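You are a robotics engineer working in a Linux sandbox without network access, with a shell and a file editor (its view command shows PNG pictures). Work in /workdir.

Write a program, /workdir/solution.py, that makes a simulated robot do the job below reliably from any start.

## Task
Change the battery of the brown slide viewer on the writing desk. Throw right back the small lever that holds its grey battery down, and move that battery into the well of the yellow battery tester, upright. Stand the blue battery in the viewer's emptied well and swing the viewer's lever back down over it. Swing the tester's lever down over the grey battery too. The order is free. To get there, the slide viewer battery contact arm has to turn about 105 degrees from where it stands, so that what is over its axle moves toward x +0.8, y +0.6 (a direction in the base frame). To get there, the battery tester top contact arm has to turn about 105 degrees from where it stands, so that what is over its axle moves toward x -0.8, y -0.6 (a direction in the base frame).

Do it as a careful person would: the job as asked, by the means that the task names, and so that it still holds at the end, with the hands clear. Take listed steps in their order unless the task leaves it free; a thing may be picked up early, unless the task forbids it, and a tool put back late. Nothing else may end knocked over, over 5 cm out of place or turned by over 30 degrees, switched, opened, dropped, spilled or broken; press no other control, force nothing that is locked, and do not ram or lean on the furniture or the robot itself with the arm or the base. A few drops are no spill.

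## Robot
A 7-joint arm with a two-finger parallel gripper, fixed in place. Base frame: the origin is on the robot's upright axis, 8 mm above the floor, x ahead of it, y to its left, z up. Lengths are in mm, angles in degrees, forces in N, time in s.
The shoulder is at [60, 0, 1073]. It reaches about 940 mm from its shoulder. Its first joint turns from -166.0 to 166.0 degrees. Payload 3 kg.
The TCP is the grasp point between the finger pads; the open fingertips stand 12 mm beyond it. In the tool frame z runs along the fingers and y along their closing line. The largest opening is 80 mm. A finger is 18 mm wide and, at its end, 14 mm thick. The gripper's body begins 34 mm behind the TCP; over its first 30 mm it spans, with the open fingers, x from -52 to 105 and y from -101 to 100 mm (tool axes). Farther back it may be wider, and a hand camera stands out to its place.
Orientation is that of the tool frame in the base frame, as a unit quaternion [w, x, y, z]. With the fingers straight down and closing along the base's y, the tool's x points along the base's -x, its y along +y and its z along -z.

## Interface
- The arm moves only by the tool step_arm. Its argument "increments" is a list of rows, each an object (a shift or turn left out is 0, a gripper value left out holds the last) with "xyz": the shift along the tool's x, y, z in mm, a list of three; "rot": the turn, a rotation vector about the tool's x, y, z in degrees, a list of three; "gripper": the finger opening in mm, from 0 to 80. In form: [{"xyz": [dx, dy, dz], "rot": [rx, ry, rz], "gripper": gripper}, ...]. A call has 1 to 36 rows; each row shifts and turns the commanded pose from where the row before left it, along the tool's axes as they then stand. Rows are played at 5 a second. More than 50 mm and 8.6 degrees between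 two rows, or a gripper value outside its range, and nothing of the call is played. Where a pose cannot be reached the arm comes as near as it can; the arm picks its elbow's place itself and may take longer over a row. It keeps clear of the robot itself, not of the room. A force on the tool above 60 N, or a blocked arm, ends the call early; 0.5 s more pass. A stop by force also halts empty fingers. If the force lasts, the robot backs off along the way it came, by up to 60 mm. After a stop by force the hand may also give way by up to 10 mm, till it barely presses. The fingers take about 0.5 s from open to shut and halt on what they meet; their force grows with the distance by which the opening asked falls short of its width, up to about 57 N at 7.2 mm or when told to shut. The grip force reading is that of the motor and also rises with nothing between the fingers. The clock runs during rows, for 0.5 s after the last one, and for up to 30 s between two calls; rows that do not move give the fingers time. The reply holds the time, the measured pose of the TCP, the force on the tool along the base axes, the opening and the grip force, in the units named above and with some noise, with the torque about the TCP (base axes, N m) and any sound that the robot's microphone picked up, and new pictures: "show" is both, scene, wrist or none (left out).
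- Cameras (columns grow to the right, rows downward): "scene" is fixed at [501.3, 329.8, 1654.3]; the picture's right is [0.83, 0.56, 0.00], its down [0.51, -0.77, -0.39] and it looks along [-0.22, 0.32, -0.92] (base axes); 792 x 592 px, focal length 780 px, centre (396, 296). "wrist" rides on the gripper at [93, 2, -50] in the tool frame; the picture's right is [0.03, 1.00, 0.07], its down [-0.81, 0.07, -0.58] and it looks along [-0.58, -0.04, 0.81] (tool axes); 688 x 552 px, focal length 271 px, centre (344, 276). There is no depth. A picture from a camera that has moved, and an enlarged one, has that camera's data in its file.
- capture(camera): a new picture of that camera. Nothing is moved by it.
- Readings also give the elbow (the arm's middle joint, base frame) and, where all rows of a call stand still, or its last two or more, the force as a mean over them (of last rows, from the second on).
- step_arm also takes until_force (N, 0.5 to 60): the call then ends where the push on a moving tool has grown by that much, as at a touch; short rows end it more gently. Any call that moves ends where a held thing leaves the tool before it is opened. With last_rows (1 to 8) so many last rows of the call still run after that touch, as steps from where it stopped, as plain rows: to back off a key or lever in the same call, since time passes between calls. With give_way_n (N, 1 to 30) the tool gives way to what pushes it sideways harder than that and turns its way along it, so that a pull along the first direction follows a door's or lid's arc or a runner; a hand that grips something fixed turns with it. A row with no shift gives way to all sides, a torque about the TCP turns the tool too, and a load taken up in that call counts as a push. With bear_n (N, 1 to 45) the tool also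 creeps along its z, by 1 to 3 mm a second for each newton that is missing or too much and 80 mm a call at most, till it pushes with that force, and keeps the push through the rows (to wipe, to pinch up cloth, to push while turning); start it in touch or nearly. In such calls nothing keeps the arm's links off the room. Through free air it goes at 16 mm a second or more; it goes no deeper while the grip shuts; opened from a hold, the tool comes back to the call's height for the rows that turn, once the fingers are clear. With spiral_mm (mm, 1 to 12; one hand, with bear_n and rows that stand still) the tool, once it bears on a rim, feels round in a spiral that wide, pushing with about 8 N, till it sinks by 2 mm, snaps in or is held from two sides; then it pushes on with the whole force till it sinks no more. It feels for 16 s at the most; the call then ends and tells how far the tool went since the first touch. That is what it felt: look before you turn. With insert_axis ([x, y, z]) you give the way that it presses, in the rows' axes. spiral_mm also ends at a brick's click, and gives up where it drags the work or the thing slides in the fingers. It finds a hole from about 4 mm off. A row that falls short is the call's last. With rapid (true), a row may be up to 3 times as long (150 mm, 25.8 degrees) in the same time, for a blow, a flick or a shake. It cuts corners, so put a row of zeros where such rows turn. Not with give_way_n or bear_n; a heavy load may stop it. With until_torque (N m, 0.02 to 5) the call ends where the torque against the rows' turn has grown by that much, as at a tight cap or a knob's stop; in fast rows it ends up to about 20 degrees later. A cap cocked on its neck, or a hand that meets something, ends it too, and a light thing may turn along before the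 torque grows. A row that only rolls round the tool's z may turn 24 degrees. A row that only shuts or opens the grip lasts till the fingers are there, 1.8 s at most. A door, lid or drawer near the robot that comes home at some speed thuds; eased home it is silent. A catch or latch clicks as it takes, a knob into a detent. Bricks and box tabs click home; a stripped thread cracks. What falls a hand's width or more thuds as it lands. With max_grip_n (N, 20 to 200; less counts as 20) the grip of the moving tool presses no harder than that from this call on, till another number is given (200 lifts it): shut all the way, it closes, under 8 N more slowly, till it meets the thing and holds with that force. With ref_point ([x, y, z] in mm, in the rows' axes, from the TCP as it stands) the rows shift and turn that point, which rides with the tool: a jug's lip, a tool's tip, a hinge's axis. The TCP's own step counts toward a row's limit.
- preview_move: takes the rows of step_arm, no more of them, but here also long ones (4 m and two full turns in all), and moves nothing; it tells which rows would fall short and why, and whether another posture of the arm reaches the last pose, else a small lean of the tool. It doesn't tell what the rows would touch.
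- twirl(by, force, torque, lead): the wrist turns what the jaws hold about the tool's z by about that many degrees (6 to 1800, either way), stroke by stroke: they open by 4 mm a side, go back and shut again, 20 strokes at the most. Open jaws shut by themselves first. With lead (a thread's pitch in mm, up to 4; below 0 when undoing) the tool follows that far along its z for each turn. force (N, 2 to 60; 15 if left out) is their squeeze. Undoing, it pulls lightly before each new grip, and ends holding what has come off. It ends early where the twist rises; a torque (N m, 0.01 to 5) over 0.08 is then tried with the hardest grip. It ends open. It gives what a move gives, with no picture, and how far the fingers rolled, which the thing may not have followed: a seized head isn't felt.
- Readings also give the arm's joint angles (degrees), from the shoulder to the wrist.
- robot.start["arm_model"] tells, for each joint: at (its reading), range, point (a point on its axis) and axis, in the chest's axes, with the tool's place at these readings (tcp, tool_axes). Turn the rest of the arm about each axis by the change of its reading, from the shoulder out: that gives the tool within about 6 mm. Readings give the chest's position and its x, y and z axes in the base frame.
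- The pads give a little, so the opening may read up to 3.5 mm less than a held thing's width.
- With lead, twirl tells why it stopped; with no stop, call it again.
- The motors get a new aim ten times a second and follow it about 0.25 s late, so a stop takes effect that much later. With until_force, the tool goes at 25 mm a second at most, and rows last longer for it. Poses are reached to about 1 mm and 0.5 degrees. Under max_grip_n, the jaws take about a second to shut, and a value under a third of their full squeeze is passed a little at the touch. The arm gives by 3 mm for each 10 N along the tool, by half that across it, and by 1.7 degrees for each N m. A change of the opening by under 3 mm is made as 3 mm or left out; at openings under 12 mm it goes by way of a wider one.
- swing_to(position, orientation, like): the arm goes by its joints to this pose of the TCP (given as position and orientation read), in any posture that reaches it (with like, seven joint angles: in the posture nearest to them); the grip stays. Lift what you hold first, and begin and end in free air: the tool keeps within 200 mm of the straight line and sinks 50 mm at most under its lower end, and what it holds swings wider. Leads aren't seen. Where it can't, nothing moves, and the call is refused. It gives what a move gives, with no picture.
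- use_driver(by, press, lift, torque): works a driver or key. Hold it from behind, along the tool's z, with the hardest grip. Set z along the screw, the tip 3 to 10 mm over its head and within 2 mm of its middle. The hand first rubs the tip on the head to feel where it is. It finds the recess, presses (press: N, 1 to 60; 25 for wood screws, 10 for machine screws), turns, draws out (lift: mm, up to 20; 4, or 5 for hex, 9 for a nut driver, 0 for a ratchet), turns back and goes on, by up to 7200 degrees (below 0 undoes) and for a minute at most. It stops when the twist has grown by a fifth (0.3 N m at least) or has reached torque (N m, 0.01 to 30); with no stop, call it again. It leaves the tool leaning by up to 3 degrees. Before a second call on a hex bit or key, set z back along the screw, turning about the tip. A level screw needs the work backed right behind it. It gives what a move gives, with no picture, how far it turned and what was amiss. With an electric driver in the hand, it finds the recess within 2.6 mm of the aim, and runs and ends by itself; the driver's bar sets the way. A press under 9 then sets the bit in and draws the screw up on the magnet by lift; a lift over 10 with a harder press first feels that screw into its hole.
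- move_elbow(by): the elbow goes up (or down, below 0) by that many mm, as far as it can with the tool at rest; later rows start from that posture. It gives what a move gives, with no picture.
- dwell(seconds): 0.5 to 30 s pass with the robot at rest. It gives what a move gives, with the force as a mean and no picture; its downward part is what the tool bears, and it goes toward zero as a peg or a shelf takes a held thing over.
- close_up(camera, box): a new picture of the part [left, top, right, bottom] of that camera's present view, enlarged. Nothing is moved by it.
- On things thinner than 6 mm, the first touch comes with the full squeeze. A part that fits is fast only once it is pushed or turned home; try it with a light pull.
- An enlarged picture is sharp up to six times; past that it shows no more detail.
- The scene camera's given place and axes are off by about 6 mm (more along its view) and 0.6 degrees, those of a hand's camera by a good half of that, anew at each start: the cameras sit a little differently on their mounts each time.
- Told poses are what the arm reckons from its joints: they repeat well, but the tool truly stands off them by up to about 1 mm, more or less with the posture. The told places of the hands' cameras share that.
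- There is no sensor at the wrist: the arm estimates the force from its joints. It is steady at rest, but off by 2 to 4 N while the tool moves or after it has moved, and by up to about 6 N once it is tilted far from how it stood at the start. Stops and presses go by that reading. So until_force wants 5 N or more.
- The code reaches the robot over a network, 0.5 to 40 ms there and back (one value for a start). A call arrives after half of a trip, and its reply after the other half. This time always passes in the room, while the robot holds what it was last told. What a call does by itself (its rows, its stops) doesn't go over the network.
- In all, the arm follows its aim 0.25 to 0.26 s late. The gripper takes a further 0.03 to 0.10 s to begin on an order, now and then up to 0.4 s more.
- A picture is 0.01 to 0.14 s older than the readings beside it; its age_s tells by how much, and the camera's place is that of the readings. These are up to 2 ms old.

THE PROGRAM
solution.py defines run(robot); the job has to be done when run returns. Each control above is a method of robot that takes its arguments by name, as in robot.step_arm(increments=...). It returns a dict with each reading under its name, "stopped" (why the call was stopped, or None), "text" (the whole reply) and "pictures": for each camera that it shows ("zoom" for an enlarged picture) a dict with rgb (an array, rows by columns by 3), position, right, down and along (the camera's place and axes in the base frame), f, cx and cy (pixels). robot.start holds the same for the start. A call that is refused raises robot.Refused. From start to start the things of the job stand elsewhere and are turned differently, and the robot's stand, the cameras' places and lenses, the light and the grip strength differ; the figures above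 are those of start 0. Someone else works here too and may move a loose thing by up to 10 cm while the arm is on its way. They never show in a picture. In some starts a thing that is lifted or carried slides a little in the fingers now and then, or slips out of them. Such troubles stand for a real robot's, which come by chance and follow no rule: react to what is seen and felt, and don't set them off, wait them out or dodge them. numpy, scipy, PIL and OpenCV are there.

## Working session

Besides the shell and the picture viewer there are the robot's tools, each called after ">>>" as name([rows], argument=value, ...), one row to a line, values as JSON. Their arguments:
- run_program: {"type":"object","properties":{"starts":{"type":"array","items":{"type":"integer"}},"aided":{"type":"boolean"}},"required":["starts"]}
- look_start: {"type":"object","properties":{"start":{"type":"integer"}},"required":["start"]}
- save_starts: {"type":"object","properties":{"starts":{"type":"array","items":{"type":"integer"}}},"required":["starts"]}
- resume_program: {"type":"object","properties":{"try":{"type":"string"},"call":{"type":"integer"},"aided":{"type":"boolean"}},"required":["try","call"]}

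Start 0 reads:
t: 0.0
position: [409.2, 251.6, 1072.1]
orientation: [-0.001, -0.001, 1.0, 0.0]
contact_force: [0.0, 0.0, 0.0]
torque: [0.0, 0.0, 0.0]
grip_width: 80.0
finger_force: 0.0
joint angles: [34.9, -20.2, 0.8, 139.9, 0.3, 60.3, 35.4]
elbow: [32.9, -17.0, 1397.9]
chest position: [0.1, -0.0, 1073.0]
chest axes: [[1.0, 0.0003, 0.0], [-0.0003, 1.0, 0.0], [0.0, 0.0, 1.0]]
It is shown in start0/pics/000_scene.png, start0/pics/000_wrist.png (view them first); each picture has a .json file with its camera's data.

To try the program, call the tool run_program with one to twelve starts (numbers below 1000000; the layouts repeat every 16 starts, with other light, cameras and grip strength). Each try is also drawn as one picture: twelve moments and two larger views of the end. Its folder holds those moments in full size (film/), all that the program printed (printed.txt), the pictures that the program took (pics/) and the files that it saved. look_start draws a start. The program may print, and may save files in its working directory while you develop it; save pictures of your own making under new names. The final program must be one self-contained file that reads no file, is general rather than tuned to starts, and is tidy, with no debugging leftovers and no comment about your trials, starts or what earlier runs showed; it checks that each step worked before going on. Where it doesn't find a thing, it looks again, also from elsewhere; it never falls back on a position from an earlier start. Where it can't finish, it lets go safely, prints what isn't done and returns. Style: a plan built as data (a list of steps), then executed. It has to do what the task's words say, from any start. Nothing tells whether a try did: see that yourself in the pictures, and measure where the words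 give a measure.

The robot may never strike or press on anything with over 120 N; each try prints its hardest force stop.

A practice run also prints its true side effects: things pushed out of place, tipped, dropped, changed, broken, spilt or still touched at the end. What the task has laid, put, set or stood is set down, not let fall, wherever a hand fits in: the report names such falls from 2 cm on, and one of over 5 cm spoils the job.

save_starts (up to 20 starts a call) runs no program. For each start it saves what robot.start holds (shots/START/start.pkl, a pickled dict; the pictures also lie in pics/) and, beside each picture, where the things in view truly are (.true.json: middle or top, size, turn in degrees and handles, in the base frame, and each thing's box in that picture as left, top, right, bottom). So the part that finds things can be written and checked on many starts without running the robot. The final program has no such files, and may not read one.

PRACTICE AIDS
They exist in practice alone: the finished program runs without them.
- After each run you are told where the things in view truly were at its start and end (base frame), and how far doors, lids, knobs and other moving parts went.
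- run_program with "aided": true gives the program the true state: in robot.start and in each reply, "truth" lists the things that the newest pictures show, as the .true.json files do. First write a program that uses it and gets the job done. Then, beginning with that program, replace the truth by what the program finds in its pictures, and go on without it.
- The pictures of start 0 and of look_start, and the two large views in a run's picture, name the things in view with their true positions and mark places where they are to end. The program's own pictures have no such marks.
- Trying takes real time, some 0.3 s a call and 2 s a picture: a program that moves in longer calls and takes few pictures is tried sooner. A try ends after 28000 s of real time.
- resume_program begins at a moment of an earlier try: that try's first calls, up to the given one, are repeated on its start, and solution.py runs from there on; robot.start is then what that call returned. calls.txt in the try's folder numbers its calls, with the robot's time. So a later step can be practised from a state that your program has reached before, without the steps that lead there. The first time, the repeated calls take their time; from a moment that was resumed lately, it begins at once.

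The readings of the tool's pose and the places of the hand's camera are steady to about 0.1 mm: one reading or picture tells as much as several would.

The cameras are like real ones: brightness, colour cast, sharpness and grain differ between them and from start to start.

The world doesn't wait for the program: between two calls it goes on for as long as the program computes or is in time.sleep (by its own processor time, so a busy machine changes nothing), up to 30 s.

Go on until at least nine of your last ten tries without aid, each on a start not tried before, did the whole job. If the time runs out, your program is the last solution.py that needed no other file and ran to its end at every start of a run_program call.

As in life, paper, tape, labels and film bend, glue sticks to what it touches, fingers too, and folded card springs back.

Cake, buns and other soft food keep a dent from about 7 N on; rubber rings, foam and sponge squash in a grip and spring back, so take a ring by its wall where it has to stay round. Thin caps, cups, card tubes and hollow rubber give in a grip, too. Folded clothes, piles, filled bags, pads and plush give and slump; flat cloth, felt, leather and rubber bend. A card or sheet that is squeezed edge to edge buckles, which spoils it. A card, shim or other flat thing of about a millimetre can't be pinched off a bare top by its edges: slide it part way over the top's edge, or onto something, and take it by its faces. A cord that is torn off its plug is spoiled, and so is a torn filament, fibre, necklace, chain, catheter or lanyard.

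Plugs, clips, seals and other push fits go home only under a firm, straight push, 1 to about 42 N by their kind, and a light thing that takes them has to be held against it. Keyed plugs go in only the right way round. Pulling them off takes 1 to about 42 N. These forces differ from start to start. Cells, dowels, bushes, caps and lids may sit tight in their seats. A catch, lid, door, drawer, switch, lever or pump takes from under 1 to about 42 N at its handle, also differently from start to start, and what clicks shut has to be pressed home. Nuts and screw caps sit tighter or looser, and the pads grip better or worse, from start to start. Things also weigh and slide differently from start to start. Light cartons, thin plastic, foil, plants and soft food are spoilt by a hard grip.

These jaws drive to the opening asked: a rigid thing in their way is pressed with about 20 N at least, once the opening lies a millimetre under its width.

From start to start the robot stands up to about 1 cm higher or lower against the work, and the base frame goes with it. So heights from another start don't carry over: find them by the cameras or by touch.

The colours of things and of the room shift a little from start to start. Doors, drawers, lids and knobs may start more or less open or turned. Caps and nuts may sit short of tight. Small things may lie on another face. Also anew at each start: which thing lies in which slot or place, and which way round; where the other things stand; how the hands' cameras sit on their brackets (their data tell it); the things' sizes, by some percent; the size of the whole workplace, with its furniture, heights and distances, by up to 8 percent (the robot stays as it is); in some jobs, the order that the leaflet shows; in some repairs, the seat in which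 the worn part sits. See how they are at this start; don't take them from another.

```bash
cd /workdir; ls -laR . | head -50; cat start0/pics/*.json; nproc; free -g; python3 -c "import cv2, scipy, numpy; print(cv2.__version__, scipy.__version__, numpy.__version__)"; python3 --version
```

```text
.:
total 16
drwxr-xr-x  4 agent agent 4096 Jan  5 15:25 .
drwxr-xr-x 22 root  root  4096 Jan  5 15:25 ..
drwxr-xr-x  2 agent agent 4096 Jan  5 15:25 pics
drwxr-xr-x  3 agent agent 4096 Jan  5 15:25 start0

./pics:
total 8
drwxr-xr-x 2 agent agent 4096 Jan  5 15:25 .
drwxr-xr-x 4 agent agent 4096 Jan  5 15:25 ..

./start0:
total 12
drwxr-xr-x 3 agent agent 4096 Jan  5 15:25 .
drwxr-xr-x 4 agent agent 4096 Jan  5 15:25 ..
drwxr-xr-x 2 agent agent 4096 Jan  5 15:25 pics

./start0/pics:
total 1284
drwxr-xr-x 2 agent agent   4096 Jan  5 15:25 .
drwxr-xr-x 3 agent agent   4096 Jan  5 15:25 ..
-rw-r--r-- 1 agent agent    195 Jan  1  1970 000_scene.json
-rw-r--r-- 1 agent agent 722165 Jan  1  1970 000_scene.png
-rw-r--r-- 1 agent agent    197 Jan  1  1970 000_wrist.json
-rw-r--r-- 1 agent agent 570594 Jan  1  1970 000_wrist.png
{"position": [501.3, 329.8, 1654.3], "right": [0.8317, 0.5552, 0.0], "down": [0.5112, -0.7658, -0.3901], "along": [-0.2166, 0.3245, -0.9208], "f": 780.0, "cx": 396.0, "cy": 296.0, "age_s": 0.113}{"position": [316.2, 254.4, 1122.6], "right": [-0.0351, 0.9972, -0.0663], "down": [0.815, 0.0669, 0.5756], "along": [0.5784, -0.0339, -0.8151], "f": 270.8, "cx": 344.0, "cy": 276.0, "age_s": 0.105}2
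               total        used        free      shared  buff/cache   available
Mem:               3           0           3           0           0           3
Swap:              0           0           0
4.12.0 1.16.1 2.3.5
Python 3.13.15
```

View /workdir/start0/pics/000_scene.png

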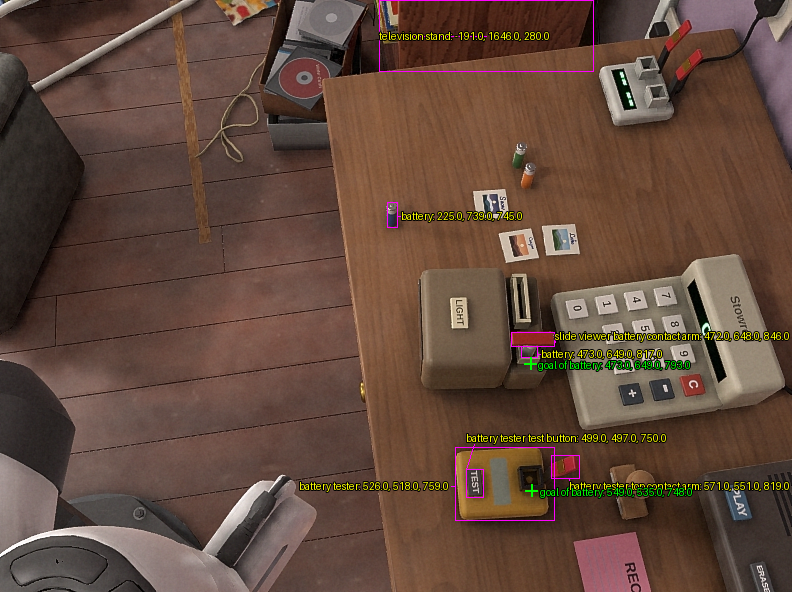

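View /workdir/start0/pics/000_wrist.png

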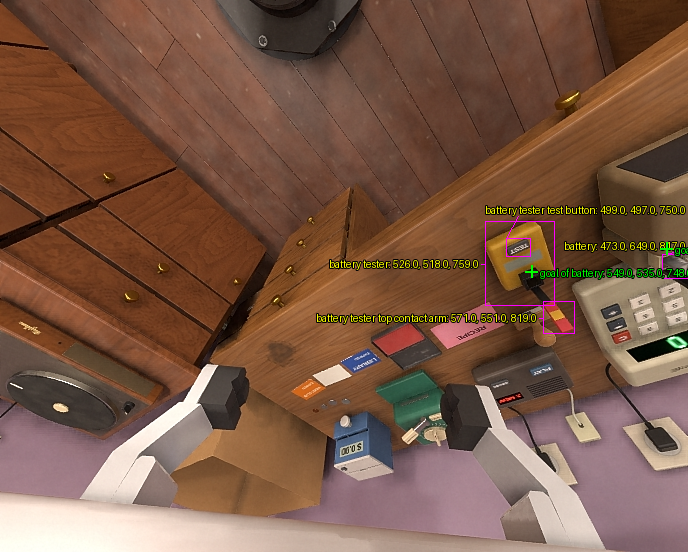

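>>> save_starts(starts=[0,1,2,3,4,5,6,7,8,9,10,11,12,13,14,15])

```text
shots/0: start.pkl, pics/000_scene.true.json, pics/000_wrist.true.json
shots/1: start.pkl, pics/000_scene.true.json, pics/000_wrist.true.json
shots/2: start.pkl, pics/000_scene.true.json, pics/000_wrist.true.json
shots/3: start.pkl, pics/000_scene.true.json, pics/000_wrist.true.json
shots/4: start.pkl, pics/000_scene.true.json, pics/000_wrist.true.json
shots/5: start.pkl, pics/000_scene.true.json, pics/000_wrist.true.json
shots/6: start.pkl, pics/000_scene.true.json, pics/000_wrist.true.json
shots/7: start.pkl, pics/000_scene.true.json, pics/000_wrist.true.json
shots/8: start.pkl, pics/000_scene.true.json, pics/000_wrist.true.json
shots/9: start.pkl, pics/000_scene.true.json, pics/000_wrist.true.json
shots/10: start.pkl, pics/000_scene.true.json, pics/000_wrist.true.json
shots/11: start.pkl, pics/000_scene.true.json, pics/000_wrist.true.json
shots/12: start.pkl, pics/000_scene.true.json, pics/000_wrist.true.json
shots/13: start.pkl, pics/000_scene.true.json, pics/000_wrist.true.json
shots/14: start.pkl, pics/000_scene.true.json, pics/000_wrist.true.json
shots/15: start.pkl, pics/000_scene.true.json, pics/000_wrist.true.json
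```

```bash
cd /workdir; ls -R shots/0; cat shots/0/pics/000_scene.true.json; echo; cat shots/0/pics/000_wrist.true.json; python3 -c "
import pickle
d=pickle.load(open('shots/0/start.pkl','rb'))
for k,v in d.items():
    if k=='pictures':
        for c,p in v.items():
            print(c,{a:(b if a!='rgb' else b.shape) for a,b in p.items()})
    else: print(k,v)
"
```

```text
shots/0:
pics
start.pkl

shots/0/pics:
000_scene.json
000_scene.png
000_scene.true.json
000_wrist.json
000_wrist.png
000_wrist.true.json
{"time_s": 0.0, "things": [{"name": "slide viewer battery contact arm", "centre": [472.0, 648.0, 846.0], "handles": [[459.0, 639.0, 846.0]], "moves": "turns", "axis": [-0.57, 0.82, 0.0], "pivot": [489.0, 660.0, 845.0], "now": 2.1, "shut_open": [0.0, 110.0], "box": [511, 332, 554, 346]}, {"name": "battery", "centre": [473.0, 649.0, 817.0], "size": [14.0, 13.0, 48.0], "yaw": -55.0, "tilt": 0, "foot_top_z": [793.0, 841.0], "box": [521, 346, 537, 357]}, {"name": "battery tester well", "top": [549.0, 535.0, 748.0], "size": [18.0, 18.0], "yaw": -53.0}, {"name": "television stand", "centre": [-191.0, 1646.0, 280.0], "size": [707.0, 400.0, 576.0], "yaw": -48.0, "tilt": 0, "foot_top_z": [-8.0, 568.0], "box": [379, 0, 593, 71]}, {"name": "battery tester top contact arm", "centre": [571.0, 551.0, 819.0], "handles": [[575.0, 555.0, 834.0]], "moves": "turns", "axis": [-0.6, 0.8, 0.0], "pivot": [565.0, 547.0, 800.0], "now": 110.0, "shut_open": [0.0, 110.0], "box": [551, 455, 579, 478]}, {"name": "battery", "centre": [225.0, 739.0, 745.0], "size": [14.0, 13.0, 48.0], "yaw": -47.0, "tilt": 0, "foot_top_z": [721.0, 770.0], "box": [387, 202, 397, 227]}, {"name": "slide viewer battery well", "top": [473.0, 649.0, 793.0], "size": [18.0, 18.0], "yaw": -55.0}, {"name": "battery tester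 test button", "centre": [499.0, 497.0, 750.0], "handles": [[499.0, 497.0, 753.0]], "moves": "slides", "axis": [0.0, 0.0, -1.0], "now": -0.0, "shut_open": [0.0, 3.0], "box": [466, 469, 483, 497]}, {"name": "battery tester", "centre": [526.0, 518.0, 759.0], "size": [77.0, 104.0, 76.0], "yaw": -53.0, "tilt": 0, "foot_top_z": [721.0, 797.0], "box": [455, 447, 554, 520]}]}
{"time_s": 0.0, "things": [{"name": "slide viewer battery contact arm", "centre": [472.0, 648.0, 846.0], "handles": [[459.0, 639.0, 846.0]], "moves": "turns", "axis": [-0.57, 0.82, 0.0], "pivot": [489.0, 660.0, 845.0], "now": 2.1, "shut_open": [0.0, 110.0]}, {"name": "battery", "centre": [473.0, 649.0, 817.0], "size": [14.0, 13.0, 48.0], "yaw": -55.0, "tilt": 0, "foot_top_z": [793.0, 841.0], "box": [662, 254, 688, 278]}, {"name": "battery tester well", "top": [549.0, 535.0, 748.0], "size": [18.0, 18.0], "yaw": -53.0}, {"name": "television stand", "centre": [-191.0, 1646.0, 280.0], "size": [707.0, 400.0, 576.0], "yaw": -48.0, "tilt": 0, "foot_top_z": [-8.0, 568.0]}, {"name": "battery tester top contact arm", "centre": [571.0, 551.0, 819.0], "handles": [[575.0, 555.0, 834.0]], "moves": "turns", "axis": [-0.6, 0.8, 0.0], "pivot": [565.0, 547.0, 800.0], "now": 110.0, "shut_open": [0.0, 110.0], "box": [543, 301, 574, 333]}, {"name": "battery", "centre": [225.0, 739.0, 745.0], "size": [14.0, 13.0, 48.0], "yaw": -47.0, "tilt": 0, "foot_top_z": [721.0, 770.0]}, {"name": "slide viewer battery well", "top": [473.0, 649.0, 793.0], "size": [18.0, 18.0], "yaw": -55.0}, {"name": "battery tester test button", "centre": [499.0, 497.0, 750.0], "handles": [[499.0, 497.0, 753.0]], "moves": "slides", "axis": [0.0, 0.0, -1.0], "now": -0.0, "shut_open": [0.0, 3.0], "box": [506, 238, 530, 256]}, {"name": "battery tester", "centre":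 [526.0, 518.0, 759.0], "size": [77.0, 104.0, 76.0], "yaw": -53.0, "tilt": 0, "foot_top_z": [721.0, 797.0], "box": [485, 221, 554, 305]}]}stopped None
text t: 0.0
position: [409.2, 251.6, 1072.1]
orientation: [-0.001, -0.001, 1.0, 0.0]
contact_force: [0.0, 0.0, 0.0]
torque: [0.0, 0.0, 0.0]
grip_width: 80.0
finger_force: 0.0
joint angles: [34.9, -20.2, 0.8, 139.9, 0.3, 60.3, 35.4]
elbow: [32.9, -17.0, 1397.9]
chest position: [0.1, -0.0, 1073.0]
chest axes: [[1.0, 0.0003, 0.0], [-0.0003, 1.0, 0.0], [0.0, 0.0, 1.0]]
t 0.0
position [409.2, 251.6, 1072.1]
orientation [-0.001, -0.001, 1.0, 0.0]
contact_force [0.0, 0.0, 0.0]
torque [0.0, 0.0, 0.0]
grip_width 80.0
finger_force 0.0
joint angles [34.9, -20.2, 0.8, 139.9, 0.3, 60.3, 35.4]
elbow [32.9, -17.0, 1397.9]
chest position [0.1, -0.0, 1073.0]
chest axes [[1.0, 0.0003, 0.0], [-0.0003, 1.0, 0.0], [0.0, 0.0, 1.0]]
scene {'position': array([ 501.3,  329.8, 1654.3]), 'right': array([0.8317, 0.5552, 0.    ]), 'down': array([ 0.5112, -0.7658, -0.3901]), 'along': array([-0.2166,  0.3245, -0.9208]), 'f': 780.0, 'cx': 396.0, 'cy': 296.0, 'age_s': 0.113, 'rgb': (592, 792, 3)}
wrist {'position': array([ 316.2,  254.4, 1122.6]), 'right': array([-0.0351,  0.9972, -0.0663]), 'down': array([0.815 , 0.0669, 0.5756]), 'along': array([ 0.5784, -0.0339, -0.8151]), 'f': 270.8, 'cx': 344.0, 'cy': 276.0, 'age_s': 0.105, 'rgb': (552, 688, 3)}
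arm_model {'at': [34.94, -20.2, 0.77, 139.94, 0.32, 60.32, 35.42], 'range': [[-164.0, 164.0], [-99.0, 99.0], [-164.0, 164.0], [6.0, 174.0], [-164.0, 164.0], [-33.0, 179.0], [-209.0, 119.0]], 'point': [[60.0, 0.0, 0.0], [60.0, 0.0, 0.0], [-29.5, -62.5, 296.6], [33.4, -17.3, 325.0], [337.8, 200.5, 206.2], [337.8, 200.5, 206.2], [409.3, 251.6, 99.1]], 'axis': [[0.0, 0.0, 1.0], [-0.5727, 0.8197, 0.0], [-0.2831, -0.1978, 0.9385], [-0.583, 0.8124, -0.0046], [0.7068, 0.5044, -0.4961], [-0.5807, 0.8141, 0.0003], [-0.0011, -0.0004, -1.0]], 'slides': [False, False, False, False, False, False, False], 'tcp': [409.2, 251.6, -0.9], 'tool_axes': [[-1.0, -0.0014, 0.0011], [-0.0014, 1.0, -0.0004], [-0.0011, -0.0004, -1.0]]}
```

```bash
cd /workdir; mkdir -p view; cat > mont.py <<'E'
import pickle,numpy as np,cv2,json
for cam in ['scene','wrist']:
  for g in range(4):
    ims=[]
    for s in range(4*g,4*g+4):
        d=pickle.load(open(f'shots/{s}/start.pkl','rb'))
        im=d['pictures'][cam]['rgb'][:,:,::-1].copy()
        cv2.putText(im,str(s),(10,30),0,1,(0,255,255),2)
        ims.append(im)
    cv2.imwrite(f'view/{cam}{g}.png',np.vstack([np.hstack(ims[:2]),np.hstack(ims[2:])]))
for s in range(16):
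    d=pickle.load(open(f'shots/{s}/start.pkl','rb'))
    print('==',s,d['position'],d['orientation'],d['joint angles'],d['chest position'],d['pictures']['scene']['position'],d['pictures']['scene']['along'],d['pictures']['scene']['f'],d['pictures']['wrist']['f'])
    for t in json.load(open(f'shots/{s}/pics/000_scene.true.json'))['things']:
        print('   ',{k:v for k,v in t.items() if k not in('moves','tilt')})
E
python3 mont.py
```

```text
== 0 [409.2, 251.6, 1072.1] [-0.001, -0.001, 1.0, 0.0] [34.9, -20.2, 0.8, 139.9, 0.3, 60.3, 35.4] [0.1, -0.0, 1073.0] [ 501.3  329.8 1654.3] [-0.2166  0.3245 -0.9208] 780.0 270.8
    {'name': 'slide viewer battery contact arm', 'centre': [472.0, 648.0, 846.0], 'handles': [[459.0, 639.0, 846.0]], 'axis': [-0.57, 0.82, 0.0], 'pivot': [489.0, 660.0, 845.0], 'now': 2.1, 'shut_open': [0.0, 110.0], 'box': [511, 332, 554, 346]}
    {'name': 'battery', 'centre': [473.0, 649.0, 817.0], 'size': [14.0, 13.0, 48.0], 'yaw': -55.0, 'foot_top_z': [793.0, 841.0], 'box': [521, 346, 537, 357]}
    {'name': 'battery tester well', 'top': [549.0, 535.0, 748.0], 'size': [18.0, 18.0], 'yaw': -53.0}
    {'name': 'television stand', 'centre': [-191.0, 1646.0, 280.0], 'size': [707.0, 400.0, 576.0], 'yaw': -48.0, 'foot_top_z': [-8.0, 568.0], 'box': [379, 0, 593, 71]}
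    {'name': 'battery tester top contact arm', 'centre': [571.0, 551.0, 819.0], 'handles': [[575.0, 555.0, 834.0]], 'axis': [-0.6, 0.8, 0.0], 'pivot': [565.0, 547.0, 800.0], 'now': 110.0, 'shut_open': [0.0, 110.0], 'box': [551, 455, 579, 478]}
    {'name': 'battery', 'centre': [225.0, 739.0, 745.0], 'size': [14.0, 13.0, 48.0], 'yaw': -47.0, 'foot_top_z': [721.0, 770.0], 'box': [387, 202, 397, 227]}
    {'name': 'slide viewer battery well', 'top': [473.0, 649.0, 793.0], 'size': [18.0, 18.0], 'yaw': -55.0}
    {'name': 'battery tester test button', 'centre': [499.0, 497.0, 750.0], 'handles': [[499.0, 497.0, 753.0]], 'axis': [0.0, 0.0, -1.0], 'now': -0.0, 'shut_open': [0.0, 3.0], 'box': [466, 469, 483, 497]}
    {'name': 'battery tester', 'centre': [526.0, 518.0, 759.0], 'size': [77.0, 104.0, 76.0], 'yaw': -53.0, 'foot_top_z': [721.0, 797.0], 'box': [455, 447, 554, 520]}
== 1 [374.0, 105.0, 1071.5] [-0.002, -0.004, 1.0, 0.001] [53.8, -46.6, -31.7, 154.0, -23.8, 69.8, 39.2] [0.1, 0.1, 1073.0] [ -12.8  991.9 1425.6] [ 0.485  -0.5846 -0.6504] 661.7 228.1
    {'name': 'slide viewer battery contact arm', 'centre': [400.0, 700.0, 828.0], 'handles': [[392.0, 687.0, 829.0]], 'axis': [-0.85, 0.52, 0.0], 'pivot': [411.0, 717.0, 827.0], 'now': 1.7, 'shut_open': [0.0, 110.0], 'box': [256, 408, 298, 430]}
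    {'name': 'battery', 'centre': [401.0, 701.0, 800.0], 'size': [13.0, 13.0, 47.0], 'yaw': -32.0, 'foot_top_z': [777.0, 824.0], 'box': [271, 424, 286, 446]}
    {'name': 'battery tester well', 'top': [491.0, 579.0, 733.0], 'size': [18.0, 18.0], 'yaw': -58.0}
    {'name': 'battery tester top contact arm', 'centre': [512.0, 593.0, 802.0], 'handles': [[517.0, 596.0, 816.0]], 'axis': [-0.53, 0.84, 0.0], 'pivot': [506.0, 589.0, 783.0], 'now': 110.0, 'shut_open': [0.0, 110.0], 'box': [271, 325, 291, 356]}
    {'name': 'battery', 'centre': [272.0, 721.0, 730.0], 'size': [13.0, 13.0, 47.0], 'yaw': -60.0, 'foot_top_z': [707.0, 754.0], 'box': [344, 528, 358, 560]}
    {'name': 'slide viewer battery well', 'top': [401.0, 701.0, 777.0], 'size': [18.0, 18.0], 'yaw': -32.0}
== 2 [395.2, 152.8, 1107.7] [0.0, 0.001, 1.0, -0.002] [22.1, -33.7, 2.2, 145.6, 1.1, 68.2, 23.6] [0.0, -0.0, 1073.1] [ 637.7  308.  1689. ] [-0.3626  0.2855 -0.8871] 813.3 273.7
    {'name': 'slide viewer battery contact arm', 'centre': [452.0, 620.0, 852.0], 'handles': [[441.0, 608.0, 853.0]], 'axis': [-0.75, 0.66, 0.0], 'pivot': [466.0, 635.0, 851.0], 'now': 2.2, 'shut_open': [0.0, 110.0], 'box': [494, 363, 537, 379]}
    {'name': 'battery', 'centre': [453.0, 621.0, 823.0], 'size': [14.0, 13.0, 48.0], 'yaw': -42.0, 'foot_top_z': [799.0, 847.0], 'box': [504, 377, 520, 391]}
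    {'name': 'battery tester well', 'top': [499.0, 486.0, 754.0], 'size': [18.0, 18.0], 'yaw': -64.0}
    {'name': 'television stand', 'centre': [-202.0, 1617.0, 288.0], 'size': [704.0, 399.0, 574.0], 'yaw': -49.0, 'foot_top_z': [0.0, 575.0], 'box': [513, 0, 745, 132]}
    {'name': 'battery tester top contact arm', 'centre': [523.0, 498.0, 825.0], 'handles': [[528.0, 500.0, 840.0]], 'axis': [-0.44, 0.9, 0.0], 'pivot': [517.0, 494.0, 806.0], 'now': 110.0, 'shut_open': [0.0, 110.0], 'box': [459, 488, 484, 505]}
    {'name': 'battery', 'centre': [239.0, 718.0, 752.0], 'size': [14.0, 13.0, 48.0], 'yaw': 69.0, 'foot_top_z': [728.0, 776.0], 'box': [447, 229, 460, 255]}
    {'name': 'slide viewer battery well', 'top': [453.0, 621.0, 799.0], 'size': [18.0, 18.0], 'yaw': -42.0}
== 3 [349.7, 336.1, 1086.7] [0.0, 0.0, 1.0, 0.0] [49.1, -18.6, 0.2, 136.2, 0.0, 62.4, 49.2] [-0.1, -0.1, 1073.0] [ 207.7  775.6 1571.6] [ 0.1436 -0.3502 -0.9256] 747.3 239.2
    {'name': 'slide viewer battery contact arm', 'centre': [355.0, 622.0, 821.0], 'handles': [[344.0, 611.0, 822.0]], 'axis': [-0.7, 0.71, 0.0], 'pivot': [369.0, 636.0, 821.0], 'now': 1.9, 'shut_open': [0.0, 110.0], 'box': [299, 372, 345, 401]}
    {'name': 'battery', 'centre': [355.0, 623.0, 794.0], 'size': [13.0, 13.0, 47.0], 'yaw': -46.0, 'foot_top_z': [770.0, 817.0], 'box': [318, 392, 332, 405]}
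    {'name': 'battery tester well', 'top': [423.0, 518.0, 727.0], 'size': [18.0, 18.0], 'yaw': -26.0}
    {'name': 'battery tester top contact arm', 'centre': [434.0, 542.0, 795.0], 'handles': [[436.0, 546.0, 810.0]], 'axis': [-0.9, 0.43, 0.0], 'pivot': [431.0, 535.0, 777.0], 'now': 110.0, 'shut_open': [0.0, 110.0], 'box': [275, 293, 302, 309]}
    {'name': 'battery', 'centre': [200.0, 697.0, 724.0], 'size': [13.0, 13.0, 47.0], 'yaw': -170.0, 'foot_top_z': [700.0, 748.0], 'box': [428, 518, 442, 534]}
    {'name': 'slide viewer battery well', 'top': [356.0, 623.0, 771.0], 'size': [18.0, 18.0], 'yaw': -46.0}
    {'name': 'battery tester test button', 'centre': [396.0, 463.0, 728.0], 'handles': [[396.0, 463.0, 731.0]], 'axis': [0.0, 0.0, -1.0], 'now': -0.0, 'shut_open': [0.0, 3.0], 'box': [340, 264, 365, 288]}
    {'name': 'slide viewer light button', 'centre': [275.0, 596.0, 805.0], 'handles': [[275.0, 596.0, 808.0]], 'axis': [0.0, 0.0, -1.0], 'now': -0.0, 'shut_open': [0.0, 3.0], 'box': [390, 377, 420, 416]}
    {'name': 'battery tester', 'centre': [410.0, 492.0, 737.0], 'size': [75.0, 101.0, 74.0], 'yaw': -26.0, 'foot_top_z': [700.0, 774.0], 'box': [288, 252, 382, 343]}
    {'name': 'slide viewer', 'centre': [295.0, 616.0, 759.0], 'size': [121.0, 141.0, 118.0], 'yaw': -46.0, 'foot_top_z': [700.0, 818.0], 'box': [300, 338, 461, 498]}
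== 4 [380.3, 321.5, 1006.1] [-0.001, 0.002, 1.0, 0.0] [44.8, -11.1, 0.3, 141.4, 0.2, 49.7, 45.2] [-0.2, 0.1, 1073.0] [  78.3  522.5 1979.4] [ 0.2224  0.0045 -0.9749] 813.3 224.8
    {'name': 'slide viewer battery contact arm', 'centre': [422.0, 621.0, 828.0], 'handles': [[413.0, 608.0, 829.0]], 'axis': [-0.81, 0.59, 0.0], 'pivot': [433.0, 637.0, 827.0], 'now': 2.1, 'shut_open': [0.0, 110.0], 'box': [318, 221, 348, 246]}
    {'name': 'battery', 'centre': [422.0, 622.0, 800.0], 'size': [13.0, 13.0, 47.0], 'yaw': -36.0, 'foot_top_z': [777.0, 824.0], 'box': [328, 236, 338, 247]}
    {'name': 'battery tester well', 'top': [495.0, 505.0, 734.0], 'size': [18.0, 18.0], 'yaw': -64.0}
    {'name': 'television stand', 'centre': [-253.0, 1558.0, 280.0], 'size': [684.0, 388.0, 558.0], 'yaw': -46.0, 'foot_top_z': [1.0, 559.0], 'box': [0, 445, 90, 592]}
    {'name': 'battery tester top contact arm', 'centre': [518.0, 516.0, 802.0], 'handles': [[523.0, 519.0, 816.0]], 'axis': [-0.44, 0.9, 0.0], 'pivot': [512.0, 513.0, 783.0], 'now': 110.0, 'shut_open': [0.0, 110.0], 'box': [400, 167, 413, 191]}
    {'name': 'battery', 'centre': [221.0, 606.0, 731.0], 'size': [13.0, 13.0, 47.0], 'yaw': 168.0, 'foot_top_z': [708.0, 754.0], 'box': [335, 373, 346, 385]}
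    {'name': 'slide viewer battery well', 'top': [422.0, 622.0, 777.0], 'size': [18.0, 18.0], 'yaw': -36.0}
    {'name': 'battery tester test button', 'centre': [440.0, 478.0, 735.0], 'handles': [[440.0, 478.0, 738.0]], 'axis': [0.0, 0.0, -1.0], 'now': -0.0, 'shut_open': [0.0, 3.0], 'box': [418, 234, 439, 250]}
    {'name': 'slide viewer light button', 'centre': [347.0, 582.0, 812.0], 'handles': [[347.0, 582.0, 814.0]], 'axis': [0.0, 0.0, -1.0], 'now': -0.0, 'shut_open': [0.0, 3.0], 'box': [345, 273, 370, 300]}
    {'name': 'battery tester', 'centre': [469.0, 492.0, 744.0], 'size': [74.0, 101.0, 73.0], 'yaw': -64.0, 'foot_top_z': [708.0, 781.0], 'box': [388, 188, 453, 263]}
    {'name': 'slide viewer', 'centre': [364.0, 605.0, 766.0], 'size': [121.0, 140.0, 117.0], 'yaw': -36.0, 'foot_top_z': [708.0, 825.0], 'box': [285, 225, 403, 343]}
    {'name': 'index card', 'centre': [639.0, 462.0, 709.0], 'size': [118.0, 71.0, 2.0], 'yaw': -46.0, 'foot_top_z': [708.0, 710.0], 'box': [399, 95, 481, 169]}
    {'name': 'rubber stamp', 'centre': [595.0, 561.0, 744.0], 'size': [58.0, 29.0, 73.0], 'yaw': -46.0, 'foot_top_z': [708.0, 780.0], 'handles': [[595.0, 561.0, 764.0]], 'box': [361, 131, 397, 170]}
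    {'name': 'ink pad', 'centre': [705.0, 358.0, 714.0], 'size': [98.0, 130.0, 14.0], 'yaw': -46.0, 'foot_top_z': [708.0, 721.0], 'box': [456, 51, 551, 140]}
    {'name': 'adding machine plus button', 'centre': [541.0, 651.0, 747.0], 'handles': [[541.0, 651.0, 749.0]], 'axis': [0.0, 0.0, -1.0], 'now': -0.0, 'shut_open': [0.0, 3.0], 'box': [311, 166, 332, 186]}
== 5 [426.8, 265.1, 1067.0] [0.001, -0.001, 1.0, -0.001] [34.5, -15.9, 1.3, 136.7, 0.3, 59.3, 35.5] [-0.1, 0.1, 1073.0] [ 576.7  379.4 1619.4] [-0.372   0.2352 -0.8979] 813.3 260.5
    {'name': 'slide viewer battery contact arm', 'centre': [359.0, 647.0, 832.0], 'handles': [[346.0, 638.0, 833.0]], 'axis': [-0.58, 0.81, 0.0], 'pivot': [375.0, 659.0, 831.0], 'now': 2.2, 'shut_open': [0.0, 110.0], 'box': [479, 336, 523, 364]}
    {'name': 'battery', 'centre': [359.0, 648.0, 805.0], 'size': [13.0, 13.0, 47.0], 'yaw': -54.0, 'foot_top_z': [781.0, 828.0], 'box': [491, 355, 506, 372]}
    {'name': 'battery tester well', 'top': [448.0, 552.0, 738.0], 'size': [18.0, 18.0], 'yaw': -51.0}
    {'name': 'television stand', 'centre': [-353.0, 1577.0, 284.0], 'size': [684.0, 388.0, 558.0], 'yaw': -44.0, 'foot_top_z': [5.0, 563.0], 'box': [521, 0, 759, 106]}
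    {'name': 'battery tester top contact arm', 'centre': [468.0, 568.0, 806.0], 'handles': [[472.0, 571.0, 821.0]], 'axis': [-0.63, 0.78, 0.0], 'pivot': [462.0, 563.0, 788.0], 'now': 110.0, 'shut_open': [0.0, 110.0], 'box': [485, 474, 511, 494]}
    {'name': 'battery', 'centre': [233.0, 727.0, 735.0], 'size': [13.0, 13.0, 47.0], 'yaw': -80.0, 'foot_top_z': [712.0, 759.0], 'box': [479, 256, 492, 272]}
    {'name': 'slide viewer battery well', 'top': [360.0, 648.0, 781.0], 'size': [18.0, 18.0], 'yaw': -54.0}
    {'name': 'battery tester test button', 'centre': [400.0, 513.0, 740.0], 'handles': [[400.0, 513.0, 742.0]], 'axis': [0.0, 0.0, -1.0], 'now': -0.0, 'shut_open': [0.0, 3.0], 'box': [403, 458, 425, 488]}
    {'name': 'ink pad', 'centre': [652.0, 417.0, 719.0], 'size': [101.0, 126.0, 15.0], 'yaw': -44.0, 'foot_top_z': [712.0, 726.0]}
    {'name': 'battery tester', 'centre': [425.0, 534.0, 748.0], 'size': [74.0, 101.0, 73.0], 'yaw': -51.0, 'foot_top_z': [712.0, 785.0], 'box': [390, 441, 491, 532]}
== 6 [400.4, 274.3, 1196.3] [0.001, 0.0, 1.0, 0.001] [36.6, -22.4, 1.9, 123.5, 0.8, 78.7, 38.2] [0.0, 0.0, 1072.9] [ 397.1  373.7 1771.6] [ 0.      0.1522 -0.9884] 757.6 245.0
    {'name': 'slide viewer battery contact arm', 'centre': [442.0, 619.0, 944.0], 'handles': [[428.0, 609.0, 945.0]], 'axis': [-0.6, 0.8, 0.0], 'pivot': [460.0, 633.0, 943.0], 'now': 2.4, 'shut_open': [0.0, 110.0], 'box': [412, 170, 456, 207]}
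    {'name': 'battery', 'centre': [443.0, 620.0, 913.0], 'size': [15.0, 14.0, 53.0], 'yaw': -53.0, 'foot_top_z': [886.0, 940.0], 'box': [427, 193, 441, 208]}
    {'name': 'battery tester well', 'top': [511.0, 489.0, 837.0], 'size': [20.0, 20.0], 'yaw': -60.0}
    {'name': 'battery tester top contact arm', 'centre': [537.0, 503.0, 915.0], 'handles': [[542.0, 506.0, 931.0]], 'axis': [-0.5, 0.87, 0.0], 'pivot': [530.0, 499.0, 894.0], 'now': 110.0, 'shut_open': [0.0, 110.0], 'box': [502, 281, 531, 308]}
    {'name': 'battery', 'centre': [145.0, 665.0, 834.0], 'size': [15.0, 14.0, 53.0], 'yaw': 3.0, 'foot_top_z': [807.0, 861.0], 'box': [186, 166, 208, 189]}
    {'name': 'slide viewer battery well', 'top': [443.0, 620.0, 887.0], 'size': [20.0, 20.0], 'yaw': -53.0}
    {'name': 'battery tester test button', 'centre': [451.0, 454.0, 839.0], 'handles': [[451.0, 454.0, 842.0]], 'axis': [0.0, 0.0, -1.0], 'now': -0.0, 'shut_open': [0.0, 3.0], 'box': [424, 328, 450, 359]}
    {'name': 'slide viewer light button', 'centre': [348.0, 602.0, 926.0], 'handles': [[348.0, 602.0, 929.0]], 'axis': [0.0, 0.0, -1.0], 'now': -0.0, 'shut_open': [0.0, 3.0], 'box': [334, 188, 369, 226]}
    {'name': 'battery tester', 'centre': [483.0, 472.0, 849.0], 'size': [85.0, 115.0, 84.0], 'yaw': -60.0, 'foot_top_z': [807.0, 891.0], 'box': [408, 282, 514, 380]}
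== 7 [22.2, 414.8, 1059.7] [-0.001, -0.001, 1.0, 0.0] [58.4, -26.8, 34.5, 143.0, 17.1, 60.7, 81.3] [-0.1, 0.1, 1073.1] [ 497.3  421.2 1615.2] [-0.2308  0.1694 -0.9581] 813.3 222.1
    {'name': 'slide viewer battery contact arm', 'centre': [370.0, 674.0, 828.0], 'handles': [[361.0, 662.0, 829.0]], 'axis': [-0.81, 0.59, 0.0], 'pivot': [382.0, 690.0, 827.0], 'now': 2.2, 'shut_open': [0.0, 110.0], 'box': [492, 280, 537, 295]}
    {'name': 'battery', 'centre': [371.0, 675.0, 800.0], 'size': [13.0, 13.0, 47.0], 'yaw': -36.0, 'foot_top_z': [777.0, 824.0], 'box': [503, 295, 519, 306]}
    {'name': 'battery tester well', 'top': [453.0, 558.0, 734.0], 'size': [18.0, 18.0], 'yaw': -59.0}
    {'name': 'television stand', 'centre': [-427.0, 1528.0, 280.0], 'size': [684.0, 388.0, 558.0], 'yaw': -39.0, 'foot_top_z': [1.0, 559.0]}
    {'name': 'battery tester top contact arm', 'centre': [475.0, 571.0, 802.0], 'handles': [[480.0, 574.0, 816.0]], 'axis': [-0.51, 0.86, 0.0], 'pivot': [469.0, 567.0, 783.0], 'now': 110.0, 'shut_open': [0.0, 110.0], 'box': [482, 428, 510, 443]}
    {'name': 'battery', 'centre': [175.0, 658.0, 731.0], 'size': [13.0, 13.0, 47.0], 'yaw': -44.0, 'foot_top_z': [708.0, 754.0], 'box': [382, 181, 394, 206]}
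    {'name': 'slide viewer battery well', 'top': [371.0, 675.0, 777.0], 'size': [18.0, 18.0], 'yaw': -36.0}
    {'name': 'slide viewer light button', 'centre': [296.0, 636.0, 812.0], 'handles': [[296.0, 636.0, 814.0]], 'axis': [0.0, 0.0, -1.0], 'now': -0.0, 'shut_open': [0.0, 3.0], 'box': [430, 242, 448, 276]}
== 8 [408.3, 45.1, 1018.8] [0.0, 0.001, 1.0, 0.0] [6.1, -31.7, 1.3, 157.8, 0.9, 53.9, 6.8] [0.1, -0.1, 1073.0] [ 254.2  636.8 1683.8] [ 0.2237 -0.1423 -0.9642] 813.3 218.4
    {'name': 'slide viewer battery contact arm', 'centre': [484.0, 631.0, 827.0], 'handles': [[474.0, 619.0, 827.0]], 'axis': [-0.76, 0.65, 0.0], 'pivot': [497.0, 646.0, 826.0], 'now': 2.0, 'shut_open': [0.0, 110.0], 'box': [274, 321, 317, 340]}
    {'name': 'battery', 'centre': [485.0, 631.0, 799.0], 'size': [13.0, 13.0, 47.0], 'yaw': -40.0, 'foot_top_z': [776.0, 823.0], 'box': [291, 337, 306, 346]}
    {'name': 'battery tester well', 'top': [558.0, 500.0, 732.0], 'size': [18.0, 18.0], 'yaw': -59.0}
    {'name': 'battery tester top contact arm', 'centre': [580.0, 513.0, 801.0], 'handles': [[585.0, 516.0, 815.0]], 'axis': [-0.51, 0.86, 0.0], 'pivot': [574.0, 509.0, 782.0], 'now': 110.0, 'shut_open': [0.0, 110.0], 'box': [334, 200, 356, 229]}
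    {'name': 'battery', 'centre': [356.0, 699.0, 729.0], 'size': [13.0, 13.0, 47.0], 'yaw': 149.0, 'foot_top_z': [706.0, 753.0], 'box': [303, 466, 318, 480]}
    {'name': 'slide viewer battery well', 'top': [485.0, 632.0, 776.0], 'size': [18.0, 18.0], 'yaw': -40.0}
== 9 [-26.7, 520.1, 1214.7] [0.0, 0.0, 1.0, 0.0] [22.9, -19.1, 66.1, 104.1, 17.5, 84.1, 86.0] [-0.0, -0.0, 1073.1] [ 190.6  948.5 2104.5] [ 0.1596 -0.3882 -0.9076] 813.3 239.1
    {'name': 'slide viewer battery contact arm', 'centre': [438.0, 589.0, 970.0], 'handles': [[424.0, 577.0, 971.0]], 'axis': [-0.64, 0.76, 0.0], 'pivot': [456.0, 604.0, 969.0], 'now': 2.3, 'shut_open': [0.0, 110.0], 'box': [313, 343, 349, 363]}
    {'name': 'battery', 'centre': [439.0, 590.0, 938.0], 'size': [15.0, 15.0, 54.0], 'yaw': -50.0, 'foot_top_z': [911.0, 965.0], 'box': [326, 358, 338, 370]}
    {'name': 'battery tester well', 'top': [518.0, 455.0, 860.0], 'size': [21.0, 21.0], 'yaw': -45.0}
    {'name': 'television stand', 'centre': [-400.0, 1641.0, 334.0], 'size': [794.0, 450.0, 648.0], 'yaw': -43.0, 'foot_top_z': [10.0, 658.0]}
    {'name': 'battery tester top contact arm', 'centre': [539.0, 477.0, 940.0], 'handles': [[543.0, 481.0, 957.0]], 'axis': [-0.71, 0.7, 0.0], 'pivot': [533.0, 471.0, 918.0], 'now': 110.0, 'shut_open': [0.0, 110.0], 'box': [294, 267, 313, 286]}
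    {'name': 'battery', 'centre': [272.0, 658.0, 857.0], 'size': [15.0, 15.0, 54.0], 'yaw': -66.0, 'foot_top_z': [830.0, 885.0], 'box': [410, 446, 421, 464]}
    {'name': 'slide viewer battery well', 'top': [439.0, 590.0, 911.0], 'size': [21.0, 21.0], 'yaw': -50.0}
== 10 [360.7, 316.6, 1130.8] [0.0, 0.0, 1.0, 0.0] [45.0, -21.6, 1.3, 132.4, 0.5, 69.1, 46.1] [0.0, 0.1, 1072.9] [ 470.9  489.5 1679.2] [-0.1342  0.0945 -0.9864] 813.3 273.9
    {'name': 'slide viewer battery contact arm', 'centre': [452.0, 666.0, 869.0], 'handles': [[440.0, 654.0, 870.0]], 'axis': [-0.72, 0.7, 0.0], 'pivot': [466.0, 681.0, 868.0], 'now': 1.9, 'shut_open': [0.0, 110.0], 'box': [498, 297, 547, 319]}
    {'name': 'battery', 'centre': [452.0, 667.0, 840.0], 'size': [14.0, 13.0, 49.0], 'yaw': -44.0, 'foot_top_z': [816.0, 865.0], 'box': [509, 314, 525, 322]}
    {'name': 'battery tester well', 'top': [546.0, 535.0, 770.0], 'size': [18.0, 18.0], 'yaw': -60.0}
    {'name': 'battery tester top contact arm', 'centre': [569.0, 549.0, 842.0], 'handles': [[574.0, 552.0, 857.0]], 'axis': [-0.5, 0.87, 0.0], 'pivot': [563.0, 545.0, 822.0], 'now': 110.0, 'shut_open': [0.0, 110.0], 'box': [480, 462, 509, 485]}
    {'name': 'battery', 'centre': [264.0, 663.0, 767.0], 'size': [14.0, 13.0, 49.0], 'yaw': 103.0, 'foot_top_z': [743.0, 792.0], 'box': [404, 179, 417, 202]}
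    {'name': 'slide viewer battery well', 'top': [452.0, 667.0, 816.0], 'size': [18.0, 18.0], 'yaw': -44.0}
    {'name': 'battery tester test button', 'centre': [491.0, 503.0, 772.0], 'handles': [[491.0, 503.0, 775.0]], 'axis': [0.0, 0.0, -1.0], 'now': -0.0, 'shut_open': [0.0, 3.0], 'box': [398, 418, 423, 450]}
    {'name': 'slide viewer light button', 'centre': [369.0, 637.0, 852.0], 'handles': [[369.0, 637.0, 855.0]], 'axis': [0.0, 0.0, -1.0], 'now': -0.0, 'shut_open': [0.0, 3.0], 'box': [438, 242, 462, 282]}
== 11 [400.8, 75.3, 1190.7] [-0.001, 0.0, 1.0, -0.001] [5.7, -38.4, 5.1, 136.6, 3.1, 81.8, 9.2] [0.2, 0.0, 1072.9] [-132.7  858.3 1525.8] [ 0.5289 -0.5463 -0.6495] 628.3 232.8
    {'name': 'slide viewer battery contact arm', 'centre': [395.0, 611.0, 918.0], 'handles': [[385.0, 597.0, 919.0]], 'axis': [-0.81, 0.58, 0.0], 'pivot': [408.0, 629.0, 917.0], 'now': 2.3, 'shut_open': [0.0, 110.0], 'box': [222, 368, 262, 385]}
    {'name': 'battery', 'centre': [395.0, 612.0, 887.0], 'size': [15.0, 14.0, 52.0], 'yaw': -36.0, 'foot_top_z': [861.0, 913.0], 'box': [237, 382, 253, 403]}
    {'name': 'battery tester well', 'top': [480.0, 497.0, 813.0], 'size': [20.0, 20.0], 'yaw': -34.0}
    {'name': 'battery tester top contact arm', 'centre': [496.0, 521.0, 889.0], 'handles': [[499.0, 526.0, 905.0]], 'axis': [-0.82, 0.57, 0.0], 'pivot': [492.0, 514.0, 868.0], 'now': 110.0, 'shut_open': [0.0, 110.0], 'box': [246, 306, 266, 335]}
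    {'name': 'battery', 'centre': [174.0, 614.0, 810.0], 'size': [15.0, 14.0, 52.0], 'yaw': -36.0, 'foot_top_z': [784.0, 836.0], 'box': [356, 519, 370, 551]}
    {'name': 'slide viewer battery well', 'top': [396.0, 612.0, 862.0], 'size': [20.0, 20.0], 'yaw': -36.0}
== 12 [143.5, 402.5, 1105.5] [0.0, 0.0, 1.0, 0.0] [77.1, -25.4, 1.1, 139.5, 0.5, 65.9, 77.9] [0.0, -0.0, 1073.1] [ 427.5  386.  1651.8] [-0.1174  0.2359 -0.9647] 813.3 253.6
    {'name': 'slide viewer battery contact arm', 'centre': [466.0, 658.0, 838.0], 'handles': [[454.0, 648.0, 838.0]], 'axis': [-0.66, 0.75, 0.0], 'pivot': [481.0, 671.0, 837.0], 'now': 1.7, 'shut_open': [0.0, 110.0], 'box': [520, 281, 566, 304]}
    {'name': 'battery', 'centre': [467.0, 659.0, 810.0], 'size': [13.0, 13.0, 48.0], 'yaw': -49.0, 'foot_top_z': [786.0, 834.0], 'box': [531, 299, 548, 311]}
    {'name': 'battery tester well', 'top': [541.0, 562.0, 742.0], 'size': [18.0, 18.0], 'yaw': -33.0}
    {'name': 'television stand', 'centre': [-249.0, 1598.0, 280.0], 'size': [696.0, 394.0, 567.0], 'yaw': -44.0, 'foot_top_z': [-3.0, 564.0], 'box': [315, 0, 329, 4]}
    {'name': 'battery tester top contact arm', 'centre': [555.0, 584.0, 811.0], 'handles': [[558.0, 589.0, 826.0]], 'axis': [-0.84, 0.55, 0.0], 'pivot': [551.0, 578.0, 792.0], 'now': 110.0, 'shut_open': [0.0, 110.0], 'box': [573, 385, 605, 412]}
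    {'name': 'battery', 'centre': [263.0, 680.0, 739.0], 'size': [13.0, 13.0, 48.0], 'yaw': -148.0, 'foot_top_z': [715.0, 763.0], 'box': [373, 213, 386, 237]}
    {'name': 'slide viewer battery well', 'top': [467.0, 659.0, 786.0], 'size': [18.0, 18.0], 'yaw': -49.0}
    {'name': 'slide viewer light button', 'centre': [383.0, 636.0, 821.0], 'handles': [[383.0, 636.0, 824.0]], 'axis': [0.0, 0.0, -1.0], 'now': -0.0, 'shut_open': [0.0, 3.0], 'box': [448, 262, 474, 299]}
== 13 [309.0, 435.1, 1080.0] [0.0, 0.0, 1.0, 0.0] [59.6, -8.2, 0.7, 126.6, 0.1, 61.6, 60.1] [0.1, -0.1, 1073.1] [ 235.8  558.2 1603. ] [ 0.2024 -0.1077 -0.9734] 813.3 227.0
    {'name': 'slide viewer battery contact arm', 'centre': [442.0, 570.0, 818.0], 'handles': [[430.0, 560.0, 819.0]], 'axis': [-0.64, 0.77, 0.0], 'pivot': [458.0, 582.0, 817.0], 'now': 2.2, 'shut_open': [0.0, 110.0], 'box': [259, 286, 306, 316]}
    {'name': 'battery', 'centre': [443.0, 570.0, 791.0], 'size': [13.0, 13.0, 47.0], 'yaw': -50.0, 'foot_top_z': [767.0, 814.0], 'box': [278, 307, 292, 317]}
    {'name': 'battery tester well', 'top': [515.0, 449.0, 724.0], 'size': [18.0, 18.0], 'yaw': -66.0}
    {'name': 'battery tester top contact arm', 'centre': [538.0, 460.0, 792.0], 'handles': [[543.0, 462.0, 807.0]], 'axis': [-0.41, 0.91, 0.0], 'pivot': [532.0, 457.0, 774.0], 'now': 110.0, 'shut_open': [0.0, 110.0], 'box': [326, 162, 351, 196]}
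    {'name': 'battery', 'centre': [235.0, 593.0, 721.0], 'size': [13.0, 13.0, 47.0], 'yaw': 114.0, 'foot_top_z': [698.0, 745.0], 'box': [355, 497, 369, 511]}
    {'name': 'slide viewer battery well', 'top': [443.0, 570.0, 767.0], 'size': [18.0, 18.0], 'yaw': -50.0}
    {'name': 'slide viewer light button', 'centre': [361.0, 550.0, 802.0], 'handles': [[361.0, 550.0, 805.0]], 'axis': [0.0, 0.0, -1.0], 'now': -0.0, 'shut_open': [0.0, 3.0], 'box': [323, 346, 354, 387]}
    {'name': 'slide viewer', 'centre': [383.0, 568.0, 756.0], 'size': [121.0, 140.0, 117.0], 'yaw': -50.0, 'foot_top_z': [698.0, 815.0], 'box': [232, 287, 387, 442]}
    {'name': 'battery tester test button', 'centre': [459.0, 424.0, 726.0], 'handles': [[459.0, 424.0, 728.0]], 'axis': [0.0, 0.0, -1.0], 'now': -0.0, 'shut_open': [0.0, 3.0], 'box': [390, 233, 417, 261]}
    {'name': 'battery tester', 'centre': [489.0, 438.0, 734.0], 'size': [74.0, 101.0, 73.0], 'yaw': -66.0, 'foot_top_z': [698.0, 771.0], 'box': [330, 186, 433, 283]}
    {'name': 'adding machine zero button', 'centre': [455.0, 665.0, 737.0], 'handles': [[455.0, 665.0, 740.0]], 'axis': [0.0, 0.0, -1.0], 'now': -0.0, 'shut_open': [0.0, 3.0], 'box': [191, 335, 220, 363]}
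== 14 [365.0, 148.7, 1155.8] [-0.001, 0.001, 1.0, 0.0] [21.1, -40.4, 3.9, 143.0, 2.6, 77.3, 23.5] [-0.1, 0.1, 1072.9] [ 365.5  241.7 1789.4] [-0.1188  0.4021 -0.9079] 770.6 260.4
    {'name': 'slide viewer battery contact arm', 'centre': [352.0, 653.0, 930.0], 'handles': [[338.0, 642.0, 930.0]], 'axis': [-0.65, 0.76, 0.0], 'pivot': [368.0, 668.0, 928.0], 'now': 2.3, 'shut_open': [0.0, 110.0], 'box': [459, 283, 500, 309]}
    {'name': 'battery', 'centre': [353.0, 654.0, 899.0], 'size': [15.0, 14.0, 53.0], 'yaw': -49.0, 'foot_top_z': [872.0, 925.0], 'box': [471, 301, 485, 318]}
    {'name': 'battery tester well', 'top': [449.0, 519.0, 823.0], 'size': [20.0, 20.0], 'yaw': -41.0}
    {'name': 'television stand', 'centre': [-493.0, 1632.0, 315.0], 'size': [768.0, 435.0, 626.0], 'yaw': -41.0, 'foot_top_z': [2.0, 627.0], 'box': [126, 0, 380, 127]}
    {'name': 'battery tester top contact arm', 'centre': [468.0, 541.0, 900.0], 'handles': [[472.0, 546.0, 916.0]], 'axis': [-0.75, 0.66, 0.0], 'pivot': [463.0, 535.0, 879.0], 'now': 110.0, 'shut_open': [0.0, 110.0], 'box': [536, 397, 564, 427]}
    {'name': 'battery', 'centre': [160.0, 787.0, 821.0], 'size': [15.0, 14.0, 53.0], 'yaw': 168.0, 'foot_top_z': [794.0, 847.0], 'box': [361, 202, 373, 228]}
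    {'name': 'slide viewer battery well', 'top': [353.0, 654.0, 872.0], 'size': [20.0, 20.0], 'yaw': -49.0}
== 15 [370.5, 199.2, 1098.7] [0.001, 0.0, 1.0, 0.0] [61.8, -37.0, -25.4, 146.2, -16.2, 68.8, 47.0] [-0.1, -0.1, 1072.9] [ 479.2  236.4 1695.6] [-0.0464  0.29   -0.9559] 813.3 233.8
    {'name': 'slide viewer battery contact arm', 'centre': [505.0, 554.0, 907.0], 'handles': [[491.0, 545.0, 908.0]], 'axis': [-0.54, 0.84, 0.0], 'pivot': [524.0, 566.0, 906.0], 'now': 1.8, 'shut_open': [0.0, 110.0], 'box': [445, 227, 494, 258]}
    {'name': 'battery', 'centre': [507.0, 555.0, 877.0], 'size': [15.0, 14.0, 52.0], 'yaw': -57.0, 'foot_top_z': [851.0, 903.0], 'box': [460, 248, 477, 266]}
    {'name': 'battery tester well', 'top': [587.0, 425.0, 803.0], 'size': [19.0, 19.0], 'yaw': -62.0}
    {'name': 'battery tester top contact arm', 'centre': [612.0, 439.0, 879.0], 'handles': [[617.0, 442.0, 895.0]], 'axis': [-0.47, 0.88, 0.0], 'pivot': [605.0, 435.0, 858.0], 'now': 110.0, 'shut_open': [0.0, 110.0], 'box': [540, 356, 572, 386]}
    {'name': 'battery', 'centre': [341.0, 706.0, 800.0], 'size': [15.0, 14.0, 52.0], 'yaw': 168.0, 'foot_top_z': [775.0, 826.0], 'box': [339, 126, 354, 155]}
    {'name': 'slide viewer battery well', 'top': [507.0, 555.0, 851.0], 'size': [19.0, 19.0], 'yaw': -57.0}
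    {'name': 'battery tester test button', 'centre': [527.0, 394.0, 805.0], 'handles': [[527.0, 394.0, 808.0]], 'axis': [0.0, 0.0, -1.0], 'now': -0.0, 'shut_open': [0.0, 3.0], 'box': [450, 397, 475, 430]}
    {'name': 'slide viewer light button', 'centre': [414.0, 544.0, 889.0], 'handles': [[414.0, 544.0, 892.0]], 'axis': [0.0, 0.0, -1.0], 'now': -0.0, 'shut_open': [0.0, 3.0], 'box': [366, 225, 397, 265]}
    {'name': 'battery tester', 'centre': [559.0, 411.0, 815.0], 'size': [82.0, 111.0, 81.0], 'yaw': -62.0, 'foot_top_z': [775.0, 856.0], 'box': [435, 358, 547, 455]}
```

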